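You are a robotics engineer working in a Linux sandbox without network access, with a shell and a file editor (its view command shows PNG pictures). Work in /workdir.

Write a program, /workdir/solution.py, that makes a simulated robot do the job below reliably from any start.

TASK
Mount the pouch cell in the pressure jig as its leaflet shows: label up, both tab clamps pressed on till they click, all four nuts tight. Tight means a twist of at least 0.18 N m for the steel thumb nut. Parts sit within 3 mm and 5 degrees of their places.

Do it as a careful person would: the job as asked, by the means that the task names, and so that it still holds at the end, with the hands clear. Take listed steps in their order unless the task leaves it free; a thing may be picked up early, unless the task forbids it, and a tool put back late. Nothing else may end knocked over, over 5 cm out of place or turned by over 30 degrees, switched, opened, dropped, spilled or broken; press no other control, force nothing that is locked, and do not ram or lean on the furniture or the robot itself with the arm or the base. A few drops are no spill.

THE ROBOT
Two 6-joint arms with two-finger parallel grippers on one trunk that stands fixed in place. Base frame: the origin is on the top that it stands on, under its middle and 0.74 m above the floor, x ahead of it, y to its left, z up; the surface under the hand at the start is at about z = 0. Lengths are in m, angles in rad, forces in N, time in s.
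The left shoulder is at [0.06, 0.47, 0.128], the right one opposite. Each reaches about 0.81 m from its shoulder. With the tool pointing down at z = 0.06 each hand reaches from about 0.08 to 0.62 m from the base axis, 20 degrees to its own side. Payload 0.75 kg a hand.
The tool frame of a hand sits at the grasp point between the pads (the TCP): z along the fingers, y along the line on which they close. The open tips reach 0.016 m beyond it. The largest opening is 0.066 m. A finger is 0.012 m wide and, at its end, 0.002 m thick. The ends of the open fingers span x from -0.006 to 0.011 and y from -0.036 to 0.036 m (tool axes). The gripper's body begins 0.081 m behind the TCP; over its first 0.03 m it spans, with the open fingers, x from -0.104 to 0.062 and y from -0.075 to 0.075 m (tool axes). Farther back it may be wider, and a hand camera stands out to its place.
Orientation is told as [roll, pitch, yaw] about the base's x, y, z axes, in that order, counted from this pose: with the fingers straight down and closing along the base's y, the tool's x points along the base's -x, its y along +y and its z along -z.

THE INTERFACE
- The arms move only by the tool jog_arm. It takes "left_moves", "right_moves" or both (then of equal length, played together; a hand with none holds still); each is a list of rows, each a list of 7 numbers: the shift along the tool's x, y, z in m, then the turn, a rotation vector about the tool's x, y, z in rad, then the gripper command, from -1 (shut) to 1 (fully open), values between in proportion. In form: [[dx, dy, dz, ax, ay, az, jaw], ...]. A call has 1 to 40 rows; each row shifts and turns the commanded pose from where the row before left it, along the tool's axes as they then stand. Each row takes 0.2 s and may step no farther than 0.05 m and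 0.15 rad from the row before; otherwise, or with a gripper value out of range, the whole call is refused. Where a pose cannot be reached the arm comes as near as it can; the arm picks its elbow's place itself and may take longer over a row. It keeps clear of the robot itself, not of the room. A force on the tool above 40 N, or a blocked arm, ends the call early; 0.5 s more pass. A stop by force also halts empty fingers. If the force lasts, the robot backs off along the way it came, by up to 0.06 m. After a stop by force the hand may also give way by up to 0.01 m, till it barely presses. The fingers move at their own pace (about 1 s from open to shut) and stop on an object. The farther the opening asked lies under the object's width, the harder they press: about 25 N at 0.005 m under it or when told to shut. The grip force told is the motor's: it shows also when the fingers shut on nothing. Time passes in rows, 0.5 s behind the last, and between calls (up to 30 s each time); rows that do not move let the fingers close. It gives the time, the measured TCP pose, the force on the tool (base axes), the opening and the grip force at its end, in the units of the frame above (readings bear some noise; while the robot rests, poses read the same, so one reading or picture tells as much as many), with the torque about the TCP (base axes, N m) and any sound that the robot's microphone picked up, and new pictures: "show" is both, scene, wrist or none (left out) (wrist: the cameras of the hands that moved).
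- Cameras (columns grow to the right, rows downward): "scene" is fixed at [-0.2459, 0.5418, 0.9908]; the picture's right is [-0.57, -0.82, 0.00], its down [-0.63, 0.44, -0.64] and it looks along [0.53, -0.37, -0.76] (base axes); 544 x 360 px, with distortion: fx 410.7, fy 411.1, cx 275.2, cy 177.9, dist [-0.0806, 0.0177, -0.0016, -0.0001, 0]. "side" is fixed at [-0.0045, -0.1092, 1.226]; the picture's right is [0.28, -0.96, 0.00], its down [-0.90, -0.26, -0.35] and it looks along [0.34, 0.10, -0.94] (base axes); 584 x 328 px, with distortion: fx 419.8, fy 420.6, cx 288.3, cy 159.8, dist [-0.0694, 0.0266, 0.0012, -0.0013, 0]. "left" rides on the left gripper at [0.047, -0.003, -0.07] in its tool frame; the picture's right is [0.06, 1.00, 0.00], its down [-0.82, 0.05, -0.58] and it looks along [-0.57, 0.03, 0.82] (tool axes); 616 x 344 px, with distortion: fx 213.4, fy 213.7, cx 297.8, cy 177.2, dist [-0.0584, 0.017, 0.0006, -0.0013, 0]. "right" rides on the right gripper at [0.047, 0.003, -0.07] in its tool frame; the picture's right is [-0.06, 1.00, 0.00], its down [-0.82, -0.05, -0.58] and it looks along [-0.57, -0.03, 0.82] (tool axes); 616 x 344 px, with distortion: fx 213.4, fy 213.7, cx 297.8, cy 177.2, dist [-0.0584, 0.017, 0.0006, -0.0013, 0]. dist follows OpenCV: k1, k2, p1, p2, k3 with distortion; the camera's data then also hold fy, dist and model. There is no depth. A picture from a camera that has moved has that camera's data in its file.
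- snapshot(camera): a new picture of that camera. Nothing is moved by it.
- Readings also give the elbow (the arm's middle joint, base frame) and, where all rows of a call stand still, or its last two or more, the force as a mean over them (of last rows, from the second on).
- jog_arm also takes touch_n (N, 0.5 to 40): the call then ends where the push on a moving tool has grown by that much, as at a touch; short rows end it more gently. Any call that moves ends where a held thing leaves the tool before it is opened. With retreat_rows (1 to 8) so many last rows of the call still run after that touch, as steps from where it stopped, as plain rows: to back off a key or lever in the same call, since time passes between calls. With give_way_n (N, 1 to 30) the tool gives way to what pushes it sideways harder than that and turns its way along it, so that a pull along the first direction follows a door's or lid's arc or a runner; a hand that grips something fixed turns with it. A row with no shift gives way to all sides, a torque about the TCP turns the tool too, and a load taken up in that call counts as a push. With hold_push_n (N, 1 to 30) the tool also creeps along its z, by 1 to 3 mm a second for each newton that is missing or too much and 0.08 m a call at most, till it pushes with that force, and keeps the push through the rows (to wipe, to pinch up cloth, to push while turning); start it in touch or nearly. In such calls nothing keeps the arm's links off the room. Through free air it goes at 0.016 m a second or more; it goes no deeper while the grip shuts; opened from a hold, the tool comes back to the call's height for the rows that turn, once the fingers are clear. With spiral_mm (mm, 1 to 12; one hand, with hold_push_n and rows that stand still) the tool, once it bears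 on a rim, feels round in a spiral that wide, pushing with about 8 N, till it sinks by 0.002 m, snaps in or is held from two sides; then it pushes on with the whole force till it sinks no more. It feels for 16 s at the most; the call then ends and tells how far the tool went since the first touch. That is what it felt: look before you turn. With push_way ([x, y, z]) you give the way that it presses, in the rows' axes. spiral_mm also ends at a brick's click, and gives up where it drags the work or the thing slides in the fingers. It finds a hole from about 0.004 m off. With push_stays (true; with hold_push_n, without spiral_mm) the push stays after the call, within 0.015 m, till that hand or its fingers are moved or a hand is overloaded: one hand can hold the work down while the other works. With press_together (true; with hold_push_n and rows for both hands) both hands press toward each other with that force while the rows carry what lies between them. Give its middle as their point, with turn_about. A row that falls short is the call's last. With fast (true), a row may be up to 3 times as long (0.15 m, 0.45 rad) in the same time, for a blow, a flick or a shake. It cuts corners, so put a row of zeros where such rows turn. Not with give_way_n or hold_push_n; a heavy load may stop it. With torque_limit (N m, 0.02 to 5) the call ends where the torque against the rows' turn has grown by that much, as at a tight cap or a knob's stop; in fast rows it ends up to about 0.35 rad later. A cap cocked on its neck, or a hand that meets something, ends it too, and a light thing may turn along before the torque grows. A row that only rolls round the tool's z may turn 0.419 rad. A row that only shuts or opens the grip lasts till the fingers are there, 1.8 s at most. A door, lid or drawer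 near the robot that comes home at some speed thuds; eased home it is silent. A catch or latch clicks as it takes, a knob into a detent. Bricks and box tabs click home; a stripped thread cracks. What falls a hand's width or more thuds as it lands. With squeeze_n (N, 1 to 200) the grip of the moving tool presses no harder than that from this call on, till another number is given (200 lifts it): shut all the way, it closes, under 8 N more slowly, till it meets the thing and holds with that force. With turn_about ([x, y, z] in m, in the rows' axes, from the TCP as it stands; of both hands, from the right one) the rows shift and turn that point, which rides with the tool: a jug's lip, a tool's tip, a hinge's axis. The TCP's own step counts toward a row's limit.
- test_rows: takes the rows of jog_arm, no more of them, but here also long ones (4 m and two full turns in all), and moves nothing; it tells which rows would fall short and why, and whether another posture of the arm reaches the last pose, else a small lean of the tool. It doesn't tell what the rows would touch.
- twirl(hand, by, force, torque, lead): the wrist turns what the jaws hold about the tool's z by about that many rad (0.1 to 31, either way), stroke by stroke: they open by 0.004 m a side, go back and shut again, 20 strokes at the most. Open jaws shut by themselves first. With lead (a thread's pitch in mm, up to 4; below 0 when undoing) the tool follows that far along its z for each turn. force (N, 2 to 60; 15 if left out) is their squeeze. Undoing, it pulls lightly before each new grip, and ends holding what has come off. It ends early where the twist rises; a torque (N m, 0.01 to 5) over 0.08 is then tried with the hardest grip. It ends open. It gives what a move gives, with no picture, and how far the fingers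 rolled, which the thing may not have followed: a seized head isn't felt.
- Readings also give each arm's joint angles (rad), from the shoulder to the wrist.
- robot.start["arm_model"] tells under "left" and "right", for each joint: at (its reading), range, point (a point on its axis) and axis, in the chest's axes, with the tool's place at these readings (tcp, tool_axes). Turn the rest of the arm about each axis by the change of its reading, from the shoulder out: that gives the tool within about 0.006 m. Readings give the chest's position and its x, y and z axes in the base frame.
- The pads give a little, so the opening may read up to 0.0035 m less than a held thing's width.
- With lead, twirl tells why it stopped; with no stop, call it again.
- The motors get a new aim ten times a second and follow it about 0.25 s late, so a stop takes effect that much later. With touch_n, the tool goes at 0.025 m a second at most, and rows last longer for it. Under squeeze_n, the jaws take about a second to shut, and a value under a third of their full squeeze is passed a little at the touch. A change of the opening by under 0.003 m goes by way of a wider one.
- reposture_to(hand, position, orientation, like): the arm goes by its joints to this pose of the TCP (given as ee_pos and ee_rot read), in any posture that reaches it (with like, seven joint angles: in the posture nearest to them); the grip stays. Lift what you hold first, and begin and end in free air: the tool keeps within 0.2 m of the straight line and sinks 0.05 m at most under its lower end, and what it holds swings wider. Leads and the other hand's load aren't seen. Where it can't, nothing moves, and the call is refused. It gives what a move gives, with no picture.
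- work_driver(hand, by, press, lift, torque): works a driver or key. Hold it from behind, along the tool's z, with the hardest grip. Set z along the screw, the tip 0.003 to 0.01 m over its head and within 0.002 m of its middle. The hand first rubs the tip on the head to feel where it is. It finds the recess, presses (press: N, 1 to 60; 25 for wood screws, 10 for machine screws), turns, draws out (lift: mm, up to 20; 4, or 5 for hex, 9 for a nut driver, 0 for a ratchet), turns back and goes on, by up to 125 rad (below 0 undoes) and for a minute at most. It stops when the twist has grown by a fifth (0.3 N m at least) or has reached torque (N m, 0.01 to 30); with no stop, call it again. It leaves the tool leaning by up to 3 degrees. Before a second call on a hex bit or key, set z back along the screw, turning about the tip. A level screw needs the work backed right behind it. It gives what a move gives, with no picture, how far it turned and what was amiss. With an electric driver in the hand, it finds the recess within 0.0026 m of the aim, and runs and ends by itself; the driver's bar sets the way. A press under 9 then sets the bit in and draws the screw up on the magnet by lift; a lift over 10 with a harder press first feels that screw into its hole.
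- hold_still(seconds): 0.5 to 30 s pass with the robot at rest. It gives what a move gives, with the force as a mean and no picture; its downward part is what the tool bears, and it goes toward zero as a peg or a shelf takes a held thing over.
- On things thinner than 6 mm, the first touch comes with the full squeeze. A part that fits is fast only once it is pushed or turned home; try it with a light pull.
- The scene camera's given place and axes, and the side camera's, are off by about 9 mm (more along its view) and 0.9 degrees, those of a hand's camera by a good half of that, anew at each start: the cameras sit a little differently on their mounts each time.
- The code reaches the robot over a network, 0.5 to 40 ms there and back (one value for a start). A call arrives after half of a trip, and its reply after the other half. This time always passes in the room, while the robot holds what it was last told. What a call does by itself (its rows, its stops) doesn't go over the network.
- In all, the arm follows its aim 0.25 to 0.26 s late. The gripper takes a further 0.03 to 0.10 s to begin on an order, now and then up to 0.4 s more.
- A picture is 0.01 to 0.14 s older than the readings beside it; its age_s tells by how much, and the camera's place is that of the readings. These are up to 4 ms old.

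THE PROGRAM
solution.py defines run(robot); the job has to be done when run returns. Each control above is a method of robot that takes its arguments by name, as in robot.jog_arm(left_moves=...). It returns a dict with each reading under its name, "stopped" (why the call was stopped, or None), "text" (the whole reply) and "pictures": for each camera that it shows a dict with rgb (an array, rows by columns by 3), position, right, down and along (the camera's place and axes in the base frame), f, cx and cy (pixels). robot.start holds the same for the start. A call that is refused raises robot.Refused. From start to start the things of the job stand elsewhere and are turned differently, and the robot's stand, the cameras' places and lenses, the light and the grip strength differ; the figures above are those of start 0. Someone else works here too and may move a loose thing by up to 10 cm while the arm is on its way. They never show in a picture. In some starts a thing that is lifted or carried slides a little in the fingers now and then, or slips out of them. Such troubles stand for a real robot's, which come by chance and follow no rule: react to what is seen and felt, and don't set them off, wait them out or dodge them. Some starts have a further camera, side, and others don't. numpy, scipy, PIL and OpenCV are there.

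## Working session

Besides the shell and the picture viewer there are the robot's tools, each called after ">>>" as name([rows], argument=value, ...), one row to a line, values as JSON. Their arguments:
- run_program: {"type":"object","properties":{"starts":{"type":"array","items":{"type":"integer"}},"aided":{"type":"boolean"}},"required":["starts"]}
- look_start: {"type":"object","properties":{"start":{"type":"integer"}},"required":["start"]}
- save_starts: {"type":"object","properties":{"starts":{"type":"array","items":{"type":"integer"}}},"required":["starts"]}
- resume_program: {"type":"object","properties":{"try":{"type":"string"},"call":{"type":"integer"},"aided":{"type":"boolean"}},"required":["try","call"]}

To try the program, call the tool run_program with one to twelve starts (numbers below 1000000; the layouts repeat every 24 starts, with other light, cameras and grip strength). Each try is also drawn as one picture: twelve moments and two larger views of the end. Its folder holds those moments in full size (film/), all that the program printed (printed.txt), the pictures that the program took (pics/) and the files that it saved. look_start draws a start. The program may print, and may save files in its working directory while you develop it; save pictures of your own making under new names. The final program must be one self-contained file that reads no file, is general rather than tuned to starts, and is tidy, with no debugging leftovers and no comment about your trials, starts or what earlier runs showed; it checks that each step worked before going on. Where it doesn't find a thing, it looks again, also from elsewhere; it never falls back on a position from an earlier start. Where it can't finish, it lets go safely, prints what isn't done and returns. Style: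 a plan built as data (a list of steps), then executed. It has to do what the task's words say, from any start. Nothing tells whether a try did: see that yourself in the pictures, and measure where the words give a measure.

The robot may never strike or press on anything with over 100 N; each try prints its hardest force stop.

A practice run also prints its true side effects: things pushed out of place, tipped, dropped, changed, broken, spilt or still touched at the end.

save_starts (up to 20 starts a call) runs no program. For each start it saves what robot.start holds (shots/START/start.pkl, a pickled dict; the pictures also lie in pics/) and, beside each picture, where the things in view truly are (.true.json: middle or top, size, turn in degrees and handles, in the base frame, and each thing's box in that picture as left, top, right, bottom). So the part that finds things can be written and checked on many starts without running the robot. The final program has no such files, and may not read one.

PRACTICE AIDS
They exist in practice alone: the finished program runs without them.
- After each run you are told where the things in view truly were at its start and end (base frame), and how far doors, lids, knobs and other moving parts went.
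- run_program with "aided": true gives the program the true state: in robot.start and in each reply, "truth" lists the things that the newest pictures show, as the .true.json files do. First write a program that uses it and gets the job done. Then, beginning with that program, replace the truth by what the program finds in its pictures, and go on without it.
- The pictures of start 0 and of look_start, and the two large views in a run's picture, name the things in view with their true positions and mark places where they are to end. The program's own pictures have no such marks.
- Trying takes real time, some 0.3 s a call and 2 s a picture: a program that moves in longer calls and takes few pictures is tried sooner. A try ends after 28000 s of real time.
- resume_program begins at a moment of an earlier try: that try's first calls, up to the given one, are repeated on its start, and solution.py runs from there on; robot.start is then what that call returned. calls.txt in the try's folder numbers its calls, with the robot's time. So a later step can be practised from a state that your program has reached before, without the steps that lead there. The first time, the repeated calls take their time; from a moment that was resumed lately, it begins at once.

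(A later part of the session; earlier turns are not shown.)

```bash
cd /workdir && ls && wc -l src/* && cat build.py && cat dev/rec.py
```

```text
build.py
dev
lg
mont.py
pics
runs
shots
solution.py
src
src_old1
st
start0
v
  173 src/10_geometry.py
  169 src/20_shapes.py
  161 src/25_parts.py
  134 src/30_camera.py
  147 src/40_fit.py
  195 src/45_search.py
  161 src/50_plan.py
  133 src/60_arm.py
  239 src/70_job.py
  257 src/80_mount.py
   63 src/90_run.py
 1832 total
"""build.py [extra files]: concatenates src/*.py (+ extras) into solution.py"""
import sys,glob
open('solution.py','w').write(''.join(open(f).read() for f in sorted(glob.glob('src/*.py'))+sys.argv[1:]))


# ---- DEV recorder
import pickle, time, traceback
np.set_printoptions(precision=1, suppress=True, linewidth=200)
LOG = []; TAG = ['']; OUT = open('log.txt', 'w'); PK = open('calls.pkl', 'wb'); NCALL=[0]
def log(*a): print(*a, file=OUT, flush=True)
class Rec:
    def __init__(s, robot):
        s._r = robot; s.start = robot.start; s.Refused = robot.Refused; s.last = robot.start
        pickle.dump(dict(tag='start', name='start', kw={}, r=robot.start), PK)
    def __getattr__(s, name):
        def call(**kw):
            r = getattr(s._r, name)(**kw); NCALL[0]+=1
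            if 'left_ee_pos' in r: s.last = r
            if name=='snapshot': LASTT[0]=r.get('truth')
            pickle.dump(dict(tag=TAG[0], name=name, kw=kw, r={**s.last, **r}), PK); PK.flush()
            return r
        return call
GL=[];SH=[];SHF=open('shown.pkl','wb')
def SHOW(views,*bodies):
    for v in views: pickle.dump((NCALL[0],TAG[0],cv2.imencode('.jpg',v.rgb,[1,97])[1],v.q,v.opening,[(b.kind.name,b.pose.copy()) for b in bodies]),SHF);SHF.flush()
def dump(f):
    pickle.dump(dict(GL=GL,SH=SH,errors=f.rig.errors,stand=f.rig.stand,gains=f.rig.gains),open('dbg.pkl','wb'))
def state(f,left=0):
    pickle.dump(dict(left=left,idle=f.idle_torques,errors=f.rig.errors,stand=f.rig.stand,gains=f.rig.gains,aim=f.arm.aim,jaws=f.arm.jaws,bias=f.arm.bias,bodies=[(b.kind.name,b.pose,b.score,b.seat) for b in f.bench.bodies]),open('state%d.pkl'%NCALL[0],'wb'))
def restore(f,path):
    D=pickle.load(open('/workdir/runs/'+path,'rb'));KN={k.name:k for k in KINDS};f.rig.adopt(D['errors']);f.rig.stand=D['stand'];f.rig.gains=D['gains'];f.arm.aim=D['aim'];f.arm.jaws=D['jaws'];f.arm.bias=D['bias'];f.idle_torques=D.get('idle',[])
    f.bench=Bench(Body(MAT,D['bodies'][0][1]),f.rig.kinematics.shoulder);f.bench.bodies+=[Body(KN[a],P,sc,se) for a,P,sc,se in D['bodies'][2:]]
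FIT=[];RES=None;LASTT=[None]
def TRUTH(f,b):
    T=LASTT[0] or [];T=[t for t in T if 'nut' in t['name'] and length(t['centre']-b.middle)<.03]+[t for t in T if t['name']=='jig base']
    return [(round(t['centre'][0]*1e3),round(t['centre'][1]*1e3),round(t['centre'][2]*1e3),t['yaw']) for t in T]
def BEGIN(f,steps):
    FIT.append(f)
    if f.arm.robot.start['t']>1:
        NCALL[0]=int(RES.split('state')[1][:-4]);restore(f,RES);steps=steps[-pickle.load(open('/workdir/runs/'+RES,'rb'))['left']:]
    DONE(f,steps);return steps
def DONE(f,steps):
    if f.bench: state(f,len(steps))
    if steps: TAG[0]=steps[0].words
    log('==',steps[0].words if steps else 'ALL DONE',NCALL,f.arm.robot.last['t'],time.strftime('%H:%M'))
_run=run
def run(robot):
    try: _run(Rec(robot))
    except Exception: log('CRASH',traceback.format_exc())
    dump(FIT[0])
```

```bash
cd /workdir && cat src/10_* src/20_* src/25_* src/30_*
```

```text
import functools
import itertools
import re
from dataclasses import dataclass

import cv2
import numpy as np
from scipy.spatial import cKDTree
from scipy.spatial.transform import Rotation

cv2.setNumThreads(1)

MM = 0.001
DEG = np.pi / 180
HAND = "left"
UP = np.array([0.0, 0.0, 1.0])


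class Trouble(Exception):
    """An attempt did not work; the message says what was seen or felt."""


# ---------------------------------------------------------------- geometry

def rot(vector):
    return Rotation.from_rotvec(vector).as_matrix()


def rotvec(matrix):
    return Rotation.from_matrix(matrix).as_rotvec()


def about(axis, angle):
    """Rotation about the x (0), y (1) or z (2) axis."""
    i, j = (axis + 1) % 3, (axis + 2) % 3
    matrix = np.eye(3)
    matrix[i, i] = matrix[j, j] = np.cos(angle)
    matrix[j, i] = np.sin(angle)
    matrix[i, j] = -matrix[j, i]
    return matrix


def frame(position=(0, 0, 0), rotation=None):
    pose = np.eye(4)
    pose[:3, 3] = position
    if rotation is not None:
        pose[:3, :3] = rotation
    return pose


def turned(yaw):
    return frame(rotation=about(2, yaw))


def inverse(pose):
    return frame(-pose[:3, :3].T @ pose[:3, 3], pose[:3, :3].T)


def carry(pose, points):
    return np.asarray(points) @ pose[:3, :3].T + pose[:3, 3]


def twist(vector):
    """Pose from a shift and a rotation vector."""
    return frame(vector[:3], rot(vector[3:]))


def untwist(pose):
    return np.r_[pose[:3, 3], rotvec(pose[:3, :3])]


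def shifted(pose, offset):
    return frame(pose[:3, 3] + offset, pose[:3, :3])


def between(start, goal, share):
    """The pose a share of the way along the straight line from one pose to another."""
    return start @ twist(share * untwist(inverse(start) @ goal))


def length(vectors):
    return np.linalg.norm(vectors, axis=-1)


def unit(vectors):
    return vectors / np.maximum(length(vectors), 1e-12)[..., None]


def wrap(angle):
    return (angle + np.pi) % (2 * np.pi) - np.pi


def heading(pose):
    return np.arctan2(pose[1, 0], pose[0, 0])


def lean(pose):
    """Angle between a pose's z axis and the vertical, whichever way up."""
    return np.arccos(min(1.0, abs(pose[2, 2])))


def pointing_down(position, yaw, pitch=0.0, roll=0.0):
    """Tool pose whose camera faces `yaw`; a positive pitch swings the tips that way."""
    return frame(position, about(2, yaw) @ about(0, roll) @ about(1, np.pi - pitch))


class Kinematics:
    """The arm as a waist, two links and a spherical wrist."""

    JOINTS = [0, 1, 3, 4, 5, 6]

    def __init__(self, start):
        model = start["arm_model"][HAND]
        points, axes, at, self.limits = (
            np.array(model[key])[self.JOINTS] for key in ("point", "axis", "at", "range"))
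        self.sense = np.sign(axes[0, 2])
        self.shoulder = points[1] + start["chest position"]
        upper = about(2, -self.sense * at[0]) @ (points[2] - points[1])
        self.crank = np.arctan2(upper[0], upper[2]) - at[1]
        self.upper = length(upper)
        self.fore = length(points[4] - points[2])
        self.hand = length(model["tcp"] - points[4])

    def forward(self, q):
        waist = about(2, self.sense * q[0])
        fore = waist @ about(1, q[1] + q[2])
        tool = fore @ about(2, self.sense * q[3]) @ about(1, q[4]) @ about(2, self.sense * q[5])
        upper = waist @ about(1, q[1] + self.crank)
        reach = self.upper * upper[:, 2] + self.fore * fore[:, 2] + self.hand * tool[:, 2]
        return frame(self.shoulder + reach, tool)

    def solve(self, pose, margin=0.12):
        """Joint angles for a tool pose, elbow up, or None if it is out of reach."""
        wrist = pose[:3, 3] - self.hand * pose[:3, 2] - self.shoulder
        cosine = (wrist @ wrist - self.upper ** 2 - self.fore ** 2) / (2 * self.upper * self.fore)
        if abs(cosine) > np.cos(0.1 + 1.7 * margin):
            return None
        bend = np.arccos(cosine)
        swing = np.arctan2(np.hypot(*wrist[:2]), wrist[2]) - np.arctan2(
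            self.fore * np.sin(bend), self.upper + self.fore * cosine)
        waist = np.arctan2(wrist[1], wrist[0])
        rest = (about(2, waist) @ about(1, swing + bend)).T @ pose[:3, :3]
        q = np.array([self.sense * waist, swing - self.crank, bend + self.crank,
                      self.sense * np.arctan2(rest[1, 2], rest[0, 2]),
                      np.arccos(np.clip(rest[2, 2], -1, 1)),
                      self.sense * np.arctan2(rest[2, 1], -rest[2, 0])])
        inside = (q > self.limits[:, 0] + margin) & (q < self.limits[:, 1] - margin)
        return q if inside.all() and q[4] > 0.25 and abs(q[3]) < 1.6 else None

    def jacobian(self, q):
        pose = self.forward(q)
        columns = []
        for step in 1e-5 * np.eye(6):
            moved = self.forward(q + step)
            spin = moved[:3, :3] @ pose[:3, :3].T
            columns.append([*(moved - pose)[:3, 3], spin[2, 1], spin[0, 2], spin[1, 0]])
        return np.array(columns).T / 1e-5

    def read(self, reply):
        """Joint angles from a reply, sharpened by its more finely given tool pose."""
        q = np.array(reply[HAND + "_joint angles"])[self.JOINTS]
        pose = self.forward(q)
        told = Rotation.from_euler("xyz", reply[HAND + "_ee_rot"]).as_matrix() @ about(1, np.pi)
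        weight = np.array([5, 5, 5, 1, 1, 1])
        miss = weight * np.r_[reply[HAND + "_ee_pos"] - pose[:3, 3], rotvec(told @ pose[:3, :3].T)]
        slope = weight[:, None] * self.jacobian(q)
        return q + np.linalg.solve(slope.T @ slope + np.eye(6), slope.T @ miss)

    def bearing(self, position):
        return np.arctan2(position[1] - self.shoulder[1], position[0] - self.shoulder[0])

    def distance(self, position):
        return length((position - self.shoulder)[..., :2])


# ---------------------------------------------------------------- shapes

# Ranges of hue (degrees), saturation and brightness in a picture balanced on the blue mat.
ANY = (-999, 999)
MAT_RGB = np.array([73, 100, 131])
COLOURS = {
    "red": ((-25, 8.5), (0.38, 9), (35, 999)),
    "orange": ((8.5, 19), (0.48, 9), (50, 999)),
    "copper": ((13, 31), (0.25, 9), (80, 999)),
    "amber": ((30, 44), (0.35, 9), (90, 999)),
    "brass": ((22, 62), (0.25, 9), (20, 999)),
    "yellow": ((41, 53), (0.5, 9), (50, 999)),
    "mat": ((205, 216.5), (0.3, 0.55), (60, 999)),
    "blue": ((217, 240), (0.36, 9), (15, 999)),
    "black": (ANY, ANY, (-99, 68)),
    "hole": (ANY, ANY, (-99, 72)),
    "steel": (ANY, (-9, 0.32), (40, 999)),
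    "metal": (ANY, (-9, 0.22), (62, 999)),
    "mirror": (ANY, ANY, ANY),
    "white": (ANY, (-9, 0.3), (135, 999)),
}


def likeness(hsv, ranges):
    """How well colours fall into a colour's ranges, from 0 to 1."""
    ranges = np.float32(ranges)
    inside = np.minimum(hsv - ranges[..., 0], ranges[..., 1] - hsv) / np.float32([5, 0.14, 40])
    return np.clip(0.5 + np.minimum(np.minimum(inside[..., 0], inside[..., 1]), inside[..., 2]), 0, 1)


@dataclass
class Piece:
    """A convex solid or a flat mark, sampled along its edges and over its faces."""
    colour: str
    planes: np.ndarray      # bounding planes; none for a flat mark
    points: np.ndarray      # points on the edges
    tangents: np.ndarray    # the edge's direction at each point
    flanks: np.ndarray      # the normals of the two faces that meet there
    radii: np.ndarray       # not zero for a point of a cylinder's axis that stands for its side
    spots: np.ndarray       # points on the faces


def fractions(size, step):
    count = max(1, int(size / step + 0.63))
    return ((np.arange(count) + 0.5) / count)[:, None]


def face_spots(a, b, c, d):
    step = np.clip(np.sqrt(length(b - a) * length(d - a)) / 5, 2 * MM, 8 * MM)
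    along, across = fractions(length(b - a), step), fractions(length(d - a), step)[:, None]
    return ((a + along * (b - a)) * (1 - across) + (d + along * (c - d)) * across).reshape(-1, 3)


def face_planes(bottom, top):
    corners = np.vstack([bottom, bottom[:1], top[:1]])
    normals = np.vstack([unit(np.cross(np.roll(bottom, -1, 0) - bottom, top - bottom)), -UP, UP])
    return np.c_[normals, -(normals * corners).sum(1)]


def rectangle(x, y, z):
    (x0, x1), (y0, y1) = sorted(x), sorted(y)
    return MM * np.array([[x0, y0, z], [x1, y0, z], [x1, y1, z], [x0, y1, z]])


def block(colour, x, y, z, top=None):
    """A box from its ranges in mm; `top` gives other x and y ranges at the upper end."""
    bottom, top = rectangle(x, y, z[0]), rectangle(*(top or (x, y)), z[1])
    lines, flanks, faces, planes = list(zip(top, np.roll(top, -1, 0))), [(UP, -UP)] * 4, [top], np.zeros((0, 4))
    if z[1] > z[0]:
        planes = face_planes(bottom, top)
        sides = planes[:4, :3]
        lines += [*zip(bottom, np.roll(bottom, -1, 0)), *zip(bottom, top)]
        flanks = [*zip(sides, [UP] * 4), *zip(sides, [-UP] * 4), *zip(sides, np.roll(sides, 1, 0))]
        faces += [bottom, *zip(bottom, np.roll(bottom, -1, 0), np.roll(top, -1, 0), top)]
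    runs = [a + fractions(length(b - a), 2 * MM + length(b - a) / 60) * (b - a) for a, b in lines]
    counts = [len(run) for run in runs]
    return Piece(colour, planes, np.vstack(runs), np.repeat([unit(b - a) for a, b in lines], counts, axis=0),
                 np.repeat(flanks, counts, axis=0), np.zeros(sum(counts)),
                 np.vstack([face_spots(*face) for face in faces]))


def spokes(count):
    angles = np.arange(count) * 2 * np.pi / count
    return np.c_[np.cos(angles), np.sin(angles), np.zeros(count)]


def barrel(colour, centre, radius, z):
    """An upright cylinder from its middle, radius and range of height in mm."""
    rim = spokes(4 * int(3.1 + radius / 2.5))
    bottom, top, radius = MM * np.r_[centre, z[0]], MM * np.r_[centre, z[1]], MM * radius
    lid = radius * (0.3 * spokes(4) if colour == "hole" else np.vstack([0.5 * spokes(5), 0.75 * rim[::2]]))
    if z[1] == z[0]:
        return Piece(colour, np.zeros((0, 4)), top + radius * rim, np.cross(UP, rim),
                     np.array([(UP, -UP)] * len(rim)), np.zeros(len(rim)), top + lid)
    axis = bottom + fractions(length(top - bottom), 3 * MM) * (top - bottom)
    ring = radius * spokes(12)
    return Piece(colour, face_planes(bottom + ring, top + ring),
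                 np.vstack([bottom + radius * rim, top + radius * rim, axis, axis]),
                 np.vstack([np.cross(UP, rim)] * 2 + [UP] * 2 * len(axis)),
                 np.array([(side, end) for end in (-UP, UP) for side in rim] + [(UP, -UP)] * 2 * len(axis)),
                 np.repeat([0, radius, -radius], [2 * len(rim), len(axis), len(axis)]),
                 np.vstack([bottom + lid, top + lid, (axis[::2, None] + ring).reshape(-1, 3)]))


def patch(colour, x, y, z):
    return block(colour, x, y, (z, z))


def disc(colour, centre, radius, z):
    return barrel(colour, centre, radius, (z, z))


def span(middle, half):
    return middle - half, middle + half


class Shape:
    """Pieces joined to one rigid thing."""

    def __init__(self, *pieces):
        self.pieces = pieces
        for name in ("planes", "points", "tangents", "flanks", "radii"):
            setattr(self, name, np.concatenate([getattr(piece, name) for piece in pieces]))
        counts = [len(piece.points) for piece in pieces]
        self.middles = np.repeat([piece.points.mean(0) for piece in pieces], counts, axis=0)
        self.paints = np.repeat(np.float32([COLOURS[piece.colour] for piece in pieces]), counts, axis=0)
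        self.firsts = np.cumsum([0] + [len(piece.planes) for piece in pieces if len(piece.planes)])[:-1]
        spots = [piece.spots[~painted_over(piece.spots, pieces[i + 1:])] for i, piece in enumerate(pieces)]
        colours = np.repeat([piece.colour for piece in pieces], [len(group) for group in spots])
        self.spots, self.colours = np.vstack(spots)[colours != "mirror"], colours[colours != "mirror"]
        self.skin = np.vstack([self.points[self.radii == 0], *spots])
        self.middle = pieces[0].points.mean(0)
        self.size = length(self.skin).max()

    def heights(self, points):
        return (points @ self.planes[:, :3].T + self.planes[:, 3]).astype(np.float32)

    def distance(self, points):
        """About how far points lie outside the shape."""
        return np.maximum.reduceat(self.heights(points), self.firsts, axis=1).min(1)

    def hides(self, points, eye):
        """Whether the shape stands between each point and the eye."""
        here, there = self.heights(points) + np.float32(0.1 * MM), self.heights(eye)
        crossing = here / (here - there + np.float32(1e-12))
        enters = np.where(here > 0, np.where(there > 0, np.float32(2), crossing), 0)
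        leaves = np.where((here <= 0) & (there > 0), crossing, 1)
        return (np.maximum.reduceat(enters, self.firsts, axis=1)
                < np.minimum.reduceat(leaves, self.firsts, axis=1)).any(1)

    def outline(self, eye):
        """The edge points, with those of cylinders where the eye sees their sides."""
        toward = (eye - self.points) * [1, 1, 0]
        sine = np.clip(np.abs(self.radii) / np.maximum(length(toward), 1e-6), 0, 1)[:, None]
        toward = unit(toward)
        return (self.points + np.abs(self.radii)[:, None] * sine * toward
                + self.radii[:, None] * np.sqrt(1 - sine ** 2) * toward[:, [1, 0, 2]] * [-1, 1, 0])


def painted_over(spots, later_pieces):
    """Which spots lie under one of the flat marks among the later pieces."""
    covered = np.zeros(len(spots), bool)
    for piece in later_pieces:
        if not len(piece.planes):
            low, high = piece.points.min(0) - 0.6 * MM, piece.points.max(0) + 0.6 * MM
            covered |= ((spots > low) & (spots < high)).all(1)
    return covered


@functools.cache
def fingers(opening_mm):
    """Both fingers in the tool frame."""
    pieces = []
    for side in (-1, 1):
        tip, root = (side * (opening_mm / 2 + np.array(y)) for y in ((0, 1.2), (4.8, 25)))
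        pieces += [block("black", (-20, 19.3), root, (-38, 15.5), top=((-1, 9), tip)),
                   block("black", (-26, 21), root, (-49, -38), top=((-20, 19.3), root)),
                   block("black", (-26, 27), root, (-80, -52))]
    return Shape(*pieces)


@functools.cache
def hand(opening_mm):
    """The fingers with their rail, the camera, the bracket opposite it and the motor."""
    hulls = [block("black", span(0, 25), side * (opening_mm / 2 + np.array([3, 25])), (-48, 15.5),
                   top=((-2, 9.5), side * (opening_mm / 2 + np.array([0, 1.5])))) for side in (-1, 1)]
    return Shape(*hulls, *fingers(opening_mm).pieces[2::3], block("black", span(0, 29), span(0, 75), (-111, -78)),
                 block("black", (28, 63), span(0, 12), (-111, -64)),
                 block("black", (-108, -28), span(0, 23), (-115, -84), top=((-83, -28), span(0, 23))),
                 block("black", (-110, 45), span(0, 40), (-150, -111)), barrel("black", (0, 0), 45, (-240, -150)))


POSTS = [(-50, -30), (50, 30), (50, -30), (-50, 30)]
POST_HEIGHT = 83
MAT_TOP = 6 * MM
MAT_HALF = np.array([165, 290]) * MM
PINCH_DEPTH = 11.5 * MM
FINGERTIP = np.array([4, 0, 15.5]) * MM
WORK_AREA = (0.0, -0.18), (0.68, 0.56)


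def robot_shape(shoulder):
    """The foot of the arm and the camera pole."""
    return Shape(barrel("black", shoulder[:2] / MM, 100, (0, 10)), barrel("black", shoulder[:2] / MM, 58, (0, 180)),
                 barrel("black", (0, 0), 52, (0, 40)), barrel("black", (0, 0), 36, (0, 250)))


def mat_shape():
    return Shape(block("mat", span(0, 164.6), span(0, 289.6), (0, 6)),
                 *[block("black", span(100, 20), span(y, 16), (6, 16)) for y in (235, -220)],
                 *[barrel("steel", (-125, y), 3, (6, 21)) for y in (-110, -160, -210, -260)])


def jig_shape():
    pieces = [block("metal", span(0, 64.8), (-89.8, 44.8), (-12.5, 0)),
              block("metal", span(0, 12), (31, 39), (0, 22)), block("metal", span(0, 6), (-39, -31), (0, 22))]
    for x, y in POSTS:
        pieces += [barrel("steel", (x, y), 3.85, (0, POST_HEIGHT - 0.4)),
                   block("metal", np.sign(x) * np.array([26, 33]), np.sign(y) * np.array([17.5, 26.5]), (0, 22))]
    for side, colour in ((1, "red"), (-1, "black")):
        pieces += [block(colour, span(16 * side, 8.85), (-69.2, -50.5), (0, 11)),
                   block(colour, span(16 * side, 8.85), (-81, -69.2), (0, 14)),
                   block("brass", span(16 * side, 7.1), (-68.3, -50.8), (11, 12.2)),
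                   patch(colour, span(44 * side, 5.4), span(-70, 1.1), 0)]
    return Shape(*pieces)


def cell_shape():
    pieces = [block("metal", span(0, 24.8), span(0, 29.7), (0.8, 9.5)),
              patch("white", span(0, 22), (-10, 26), 10), patch("amber", span(0, 22), (-26, -10), 10)]
    for side, colour in ((1, "metal"), (-1, "copper")):
        pieces += [patch(colour, span(16 * side, 4.4), (-66, -36), 4.7),
                   patch("amber", span(16 * side, 5.4), (-36, -30.5), 5)]
    return Shape(*pieces)


def plate_shape(colour, knob, height):
    return Shape(block(colour, span(0, 61.9), span(0, 41.9), (0.3, 8)), barrel(knob, (0, 0), 11, (8, height - 0.4)),
                 *[disc("hole", post, 4.55, 8) for post in POSTS])


def clamp_shape(colour):
    marks = [patch("white", span(0, 4.2), span(-2.8, 0.9), 18)]
    if colour == "red":
        marks.append(patch("white", span(0, 0.9), span(-2.8, 4.2), 18))
    return Shape(block(colour, span(0, 9.1), span(0, 13), (0.5, 17.5)),
                 block("brass", span(0, 5), (-8, -5), (-9, 0.5)), *marks)


def spring_shape():
    return Shape(barrel("blue", (0, 0), 7.8, (0.3, 29.7)), *[disc("hole", (0, 0), 4.5, z) for z in (0, 30)])


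def nut_shape():
    return Shape(barrel("mirror", (0, 0), 13.9, (0.3, 13.7)),
                 *[disc(colour, (0, 0), radius, z) for colour, radius in (("metal", 13.8), ("hole", 4.1))
                   for z in (0, 14)])


@dataclass
class Pinch:
    """Where the fingers close on a part, in mm."""
    point: tuple
    axis: int               # the part's axis along which they close; None for any way across something round
    width: float
    ahead: float = 3.5      # where the point comes on the tool's x axis
    mounts: bool = True     # whether the part can be mounted when held so


@dataclass(eq=False)
class Kind:
    name: str
    count: int
    shape: Shape
    period: float               # the turn about its z axis after which it is the same again; 0 if round
    pinches: tuple = ()
    ways: tuple = ((0, 0),)     # the ways it can lie, the handiest first, as (axis, degrees) from upright
    foot: float = 0.0           # how far its lowest edge is above what it stands on

    @functools.cache
    def lying(self, axis, degrees):
        """Its pose when it lies tipped so on the origin."""
        tipped = about(axis, degrees * DEG)
        skin = self.shape.skin @ tipped.T
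        return frame([*-(skin.min(0) + skin.max(0))[:2] / 2, self.foot - skin[:, 2].min()], tipped)

    def rests(self):
        """Poses on the origin for each way to lie and to be turned."""
        for axis, degrees in self.ways:
            pose = self.lying(axis, degrees)
            period = 2 * np.pi if degrees else self.period
            count = int(period * length(carry(pose, self.shape.skin)[:, :2]).max() / (8 * MM)) + 1
            for yaw in np.arange(count) * period / count:
                yield turned(yaw) @ pose

    def righted(self, pose):
        """The same pose; for a round kind, told with its z axis upward and its x axis level."""
        if self.period:
            return pose
        axis = pose[:3, 2] * (1 if pose[2, 2] > 0 else -1)
        level = unit(np.cross(axis + 1e-9, UP))
        return (frame(carry(pose, self.shape.middle), np.c_[level, np.cross(axis, level), axis])
                @ frame(-self.shape.middle))

    def spins(self):
        """The turns about its z axis that leave it the same."""
        return [turned(yaw) for yaw in np.arange(0, 6.28, self.period or 15 * DEG)]


CLAMP_PINCHES = (Pinch((0, -3, 10), 0, 18.5), Pinch((0, 3, 10), 0, 18.5), Pinch((0, 0, 10), 1, 26.5),
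                 Pinch((0, 5, 9), 2, 18))
CLAMP_WAYS = ((0, -25), (0, 90), (0, -90), (1, 90), (1, -90), (0, 180))
FLAT_PINCHES = (Pinch((0, 0, 6), 0, 50, ahead=1.3), Pinch((0, 0, 5.5), 1, 60, mounts=False))
KNOB_PINCHES = (Pinch((0, 0, 15), None, 22),)
NUT_PINCH = Pinch((0, 0, 7), None, 28, ahead=3)
MAT = Kind("kit mat", 1, mat_shape(), 2 * np.pi)
JIG = Kind("jig base", 1, jig_shape(), 2 * np.pi, foot=3.5 * MM)
TOP_PLATE = Kind("top plate", 1, plate_shape("black", "yellow", 30), np.pi, KNOB_PINCHES)
PRESSURE_PLATE = Kind("pressure plate", 1, plate_shape("metal", "metal", 27), np.pi, KNOB_PINCHES)
CELL = Kind("pouch cell", 1, cell_shape(), 2 * np.pi, FLAT_PINCHES)
PAD = Kind("silicone pad", 2, Shape(block("orange", span(0, 24.9), span(0, 29.9), (0.4, 7.7))), np.pi,
           FLAT_PINCHES)
RED_CLAMP = Kind("red tab clamp", 1, clamp_shape("red"), 2 * np.pi, CLAMP_PINCHES, CLAMP_WAYS)
BLACK_CLAMP = Kind("black tab clamp", 1, clamp_shape("black"), 2 * np.pi, CLAMP_PINCHES, CLAMP_WAYS)
SPRING = Kind("spring", 4, spring_shape(), 0, (Pinch((0, 0, 15), None, 16), Pinch((0, 0, 15), 2, 30)),
              ((0, 0), (0, 90)))
NUT = Kind("thumb nut", 4, nut_shape(), 0, (NUT_PINCH, Pinch((0, 0, 7), 2, 14)), ((0, 0), (0, 30), (0, 90)))
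KINDS = [JIG, TOP_PLATE, PRESSURE_PLATE, CELL, PAD, RED_CLAMP, SPRING, BLACK_CLAMP, NUT]


# ---------------------------------------------------------------- camera

class Rig:
    """Where the tool and its camera truly are for given joint readings."""

    MOUNT = twist(np.array([0.04729, -0.00281, -0.07007, -0.4899, -0.4619, 1.4595]))

    def __init__(self, start):
        self.kinematics = Kinematics(start)
        self.gains = np.ones(3, np.float32)
        self.stand = np.eye(4)
        self.adopt(np.zeros(12))
        shot = start["pictures"][HAND]
        self.lens = np.array([[shot["f"], 0, shot["cx"] - 0.5], [0, shot["fy"], shot["cy"] - 0.5], [0, 0, 1]])
        self.size = shot["rgb"].shape[1::-1]
        self.maps = cv2.initUndistortRectifyMap(
            self.lens, np.array(shot["dist"]), None, self.lens, self.size, cv2.CV_32FC1)
        grid = np.dstack(np.meshgrid(*map(range, self.size)))
        self.pixel_rays = np.float32(self.rays(grid.reshape(-1, 2))).reshape(*grid.shape[:2], 3)

    def adopt(self, errors):
        self.errors = errors
        self.mount = twist(errors[6:]) @ self.MOUNT
        self.masks = {}

    def tool(self, q):
        return self.stand @ self.kinematics.forward(q + self.errors[:6])

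    def joints(self, pose, margin=0.12):
        q = self.kinematics.solve(inverse(self.stand) @ pose, margin)
        return None if q is None else q - self.errors[:6]

    def rays(self, pixels):
        return unit(np.c_[pixels, np.ones(len(pixels))] @ np.linalg.inv(self.lens).T)

    def beside_fingers(self, opening_mm):
        """Mask of the pixels that the fingers leave free."""
        if opening_mm not in self.masks:
            mask = np.zeros(self.size[::-1], np.uint8)
            mask[3:-3, 3:-3] = 255
            rim = 4 if self.errors.any() else 24
            for piece in fingers(opening_mm).pieces:
                image = carry(inverse(self.mount), piece.points) @ self.lens.T
                image = image[image[:, 2] > 0.004]
                outline = cv2.convexHull((image[:, :2] / image[:, 2:]).round().astype(np.int32))
                cv2.fillConvexPoly(mask, outline, 0)
                cv2.polylines(mask, [outline], True, 0, rim)
            self.masks[opening_mm] = mask
        return self.masks[opening_mm]

    def balance(self, views):
        """Sets the colour gains so that the mat shows in its own colour."""
        colours = np.vstack([view.rgb[view.open_pixels() > 0][::7] for view in views]).astype(float)
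        red, green, blue = colours.T
        self.gains = np.float32(MAT_RGB / np.median(colours[(blue > 1.25 * red) & (green > 1.15 * red)], axis=0))

    def hsv(self, rgb):
        hsv = cv2.cvtColor(np.float32(rgb * self.gains), cv2.COLOR_RGB2HSV)
        hsv[..., 0] -= 360 * (hsv[..., 0] > 300)
        return hsv


class View:
    """An undistorted picture of the hand camera with the readings it was taken at."""

    def __init__(self, rig, reply):
        self.rig = rig
        self.q = rig.kinematics.read(reply)
        self.opening = reply[HAND + "_opening"]
        self.rgb = cv2.remap(reply["pictures"][HAND]["rgb"], *rig.maps, cv2.INTER_CUBIC)
        self.place()

    def tints(self):
        """For each pixel, how like each colour it is, from 0 to 255; a hole is darker than all round it."""
        hsv = self.rig.hsv(self.rgb)
        tints = {colour: likeness(hsv, ranges) for colour, ranges in COLOURS.items()}
        filled = cv2.morphologyEx(hsv[..., 2], cv2.MORPH_CLOSE, np.ones((15, 15)))
        tints["hole"] = np.maximum(tints["hole"], np.clip(3 * (0.88 - hsv[..., 2] / (filled + 1)), 0, 1))
        return np.uint8(255 * cv2.merge(list(tints.values())))

    def place(self):
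        self.tool = self.rig.tool(self.q)
        self.camera = self.tool @ self.rig.mount
        self.eye = self.camera[:3, 3]
        self.projection = self.rig.lens @ inverse(self.camera)[:3]

    def open_pixels(self):
        return self.rig.beside_fingers(round(self.opening / MM))

    def pixels(self, points):
        """Where points show, and whether that is in the picture and clear of the fingers."""
        projection = self.projection
        image = points @ projection[:, :3].T + projection[:, 3]
        pixels = image[:, :2] / np.maximum(image[:, 2:], 1e-3)
        column, row = np.clip(pixels, 0, np.array(self.rig.size) - 1).round().astype(int).T
        return pixels, (image[:, 2] > 0.02) & (self.open_pixels()[row, column] > 0)

    def sample(self, pixels):
        flat = pixels.reshape(len(pixels), -1, 2).astype(np.float32)
        colours = cv2.remap(self.rgb, flat, None, cv2.INTER_CUBIC, borderMode=cv2.BORDER_REPLICATE)
        return colours.reshape(*pixels.shape[:-1], 3).astype(np.float32)

    def features(self):
        """Rays and descriptors of keypoints, found in the picture as seen from straight above."""
        lens = np.array([[260.0, 0, 400], [0, 260, 400], [0, 0, 1]])
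        upright = lens @ about(0, np.pi) @ self.camera[:3, :3] @ np.linalg.inv(self.rig.lens)
        grey = cv2.warpPerspective(cv2.cvtColor(self.rgb, cv2.COLOR_RGB2GRAY), upright, (800, 800),
                                   flags=cv2.INTER_CUBIC, borderMode=cv2.BORDER_REPLICATE)
        mask = cv2.erode(cv2.warpPerspective(self.open_pixels(), upright, (800, 800)), np.ones((9, 9)))
        points, marks = cv2.SIFT_create(1200, contrastThreshold=0.015,
                                        enable_precise_upscale=True).detectAndCompute(grey, mask)
        pixels = cv2.perspectiveTransform(np.array([[p.pt for p in points]]), np.linalg.inv(upright))[0]
        headings = np.array([p.angle for p in points]) * DEG
        return self.rig.rays(pixels), headings, np.sqrt(marks / marks.sum(1, keepdims=True))


def match_features(views):
    """Pairs of rays that show the same spot: both view numbers and both rays."""
    features = [view.features() for view in views]
    pairs = []
    for i, j in itertools.combinations(range(len(views)), 2):
        if length(views[i].eye - views[j].eye) < 0.02:
            continue
        (rays_a, headings_a, marks_a), (rays_b, headings_b, marks_b) = features[i], features[j]
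        unlike = 1 - marks_a @ marks_b.T
        nearest = unlike.argmin(1)
        two = np.partition(unlike, 1, axis=1)
        sure = ((unlike.argmin(0)[nearest] == np.arange(len(nearest))) & (two[:, 0] < 0.55 * two[:, 1])
                & (np.abs(wrap(headings_a - headings_b[nearest])) < 0.5))
        pairs += [(i, j, a, b) for a, b in zip(rays_a[sure], rays_b[nearest[sure]])]
    return [np.array(column) for column in zip(*pairs)]
```

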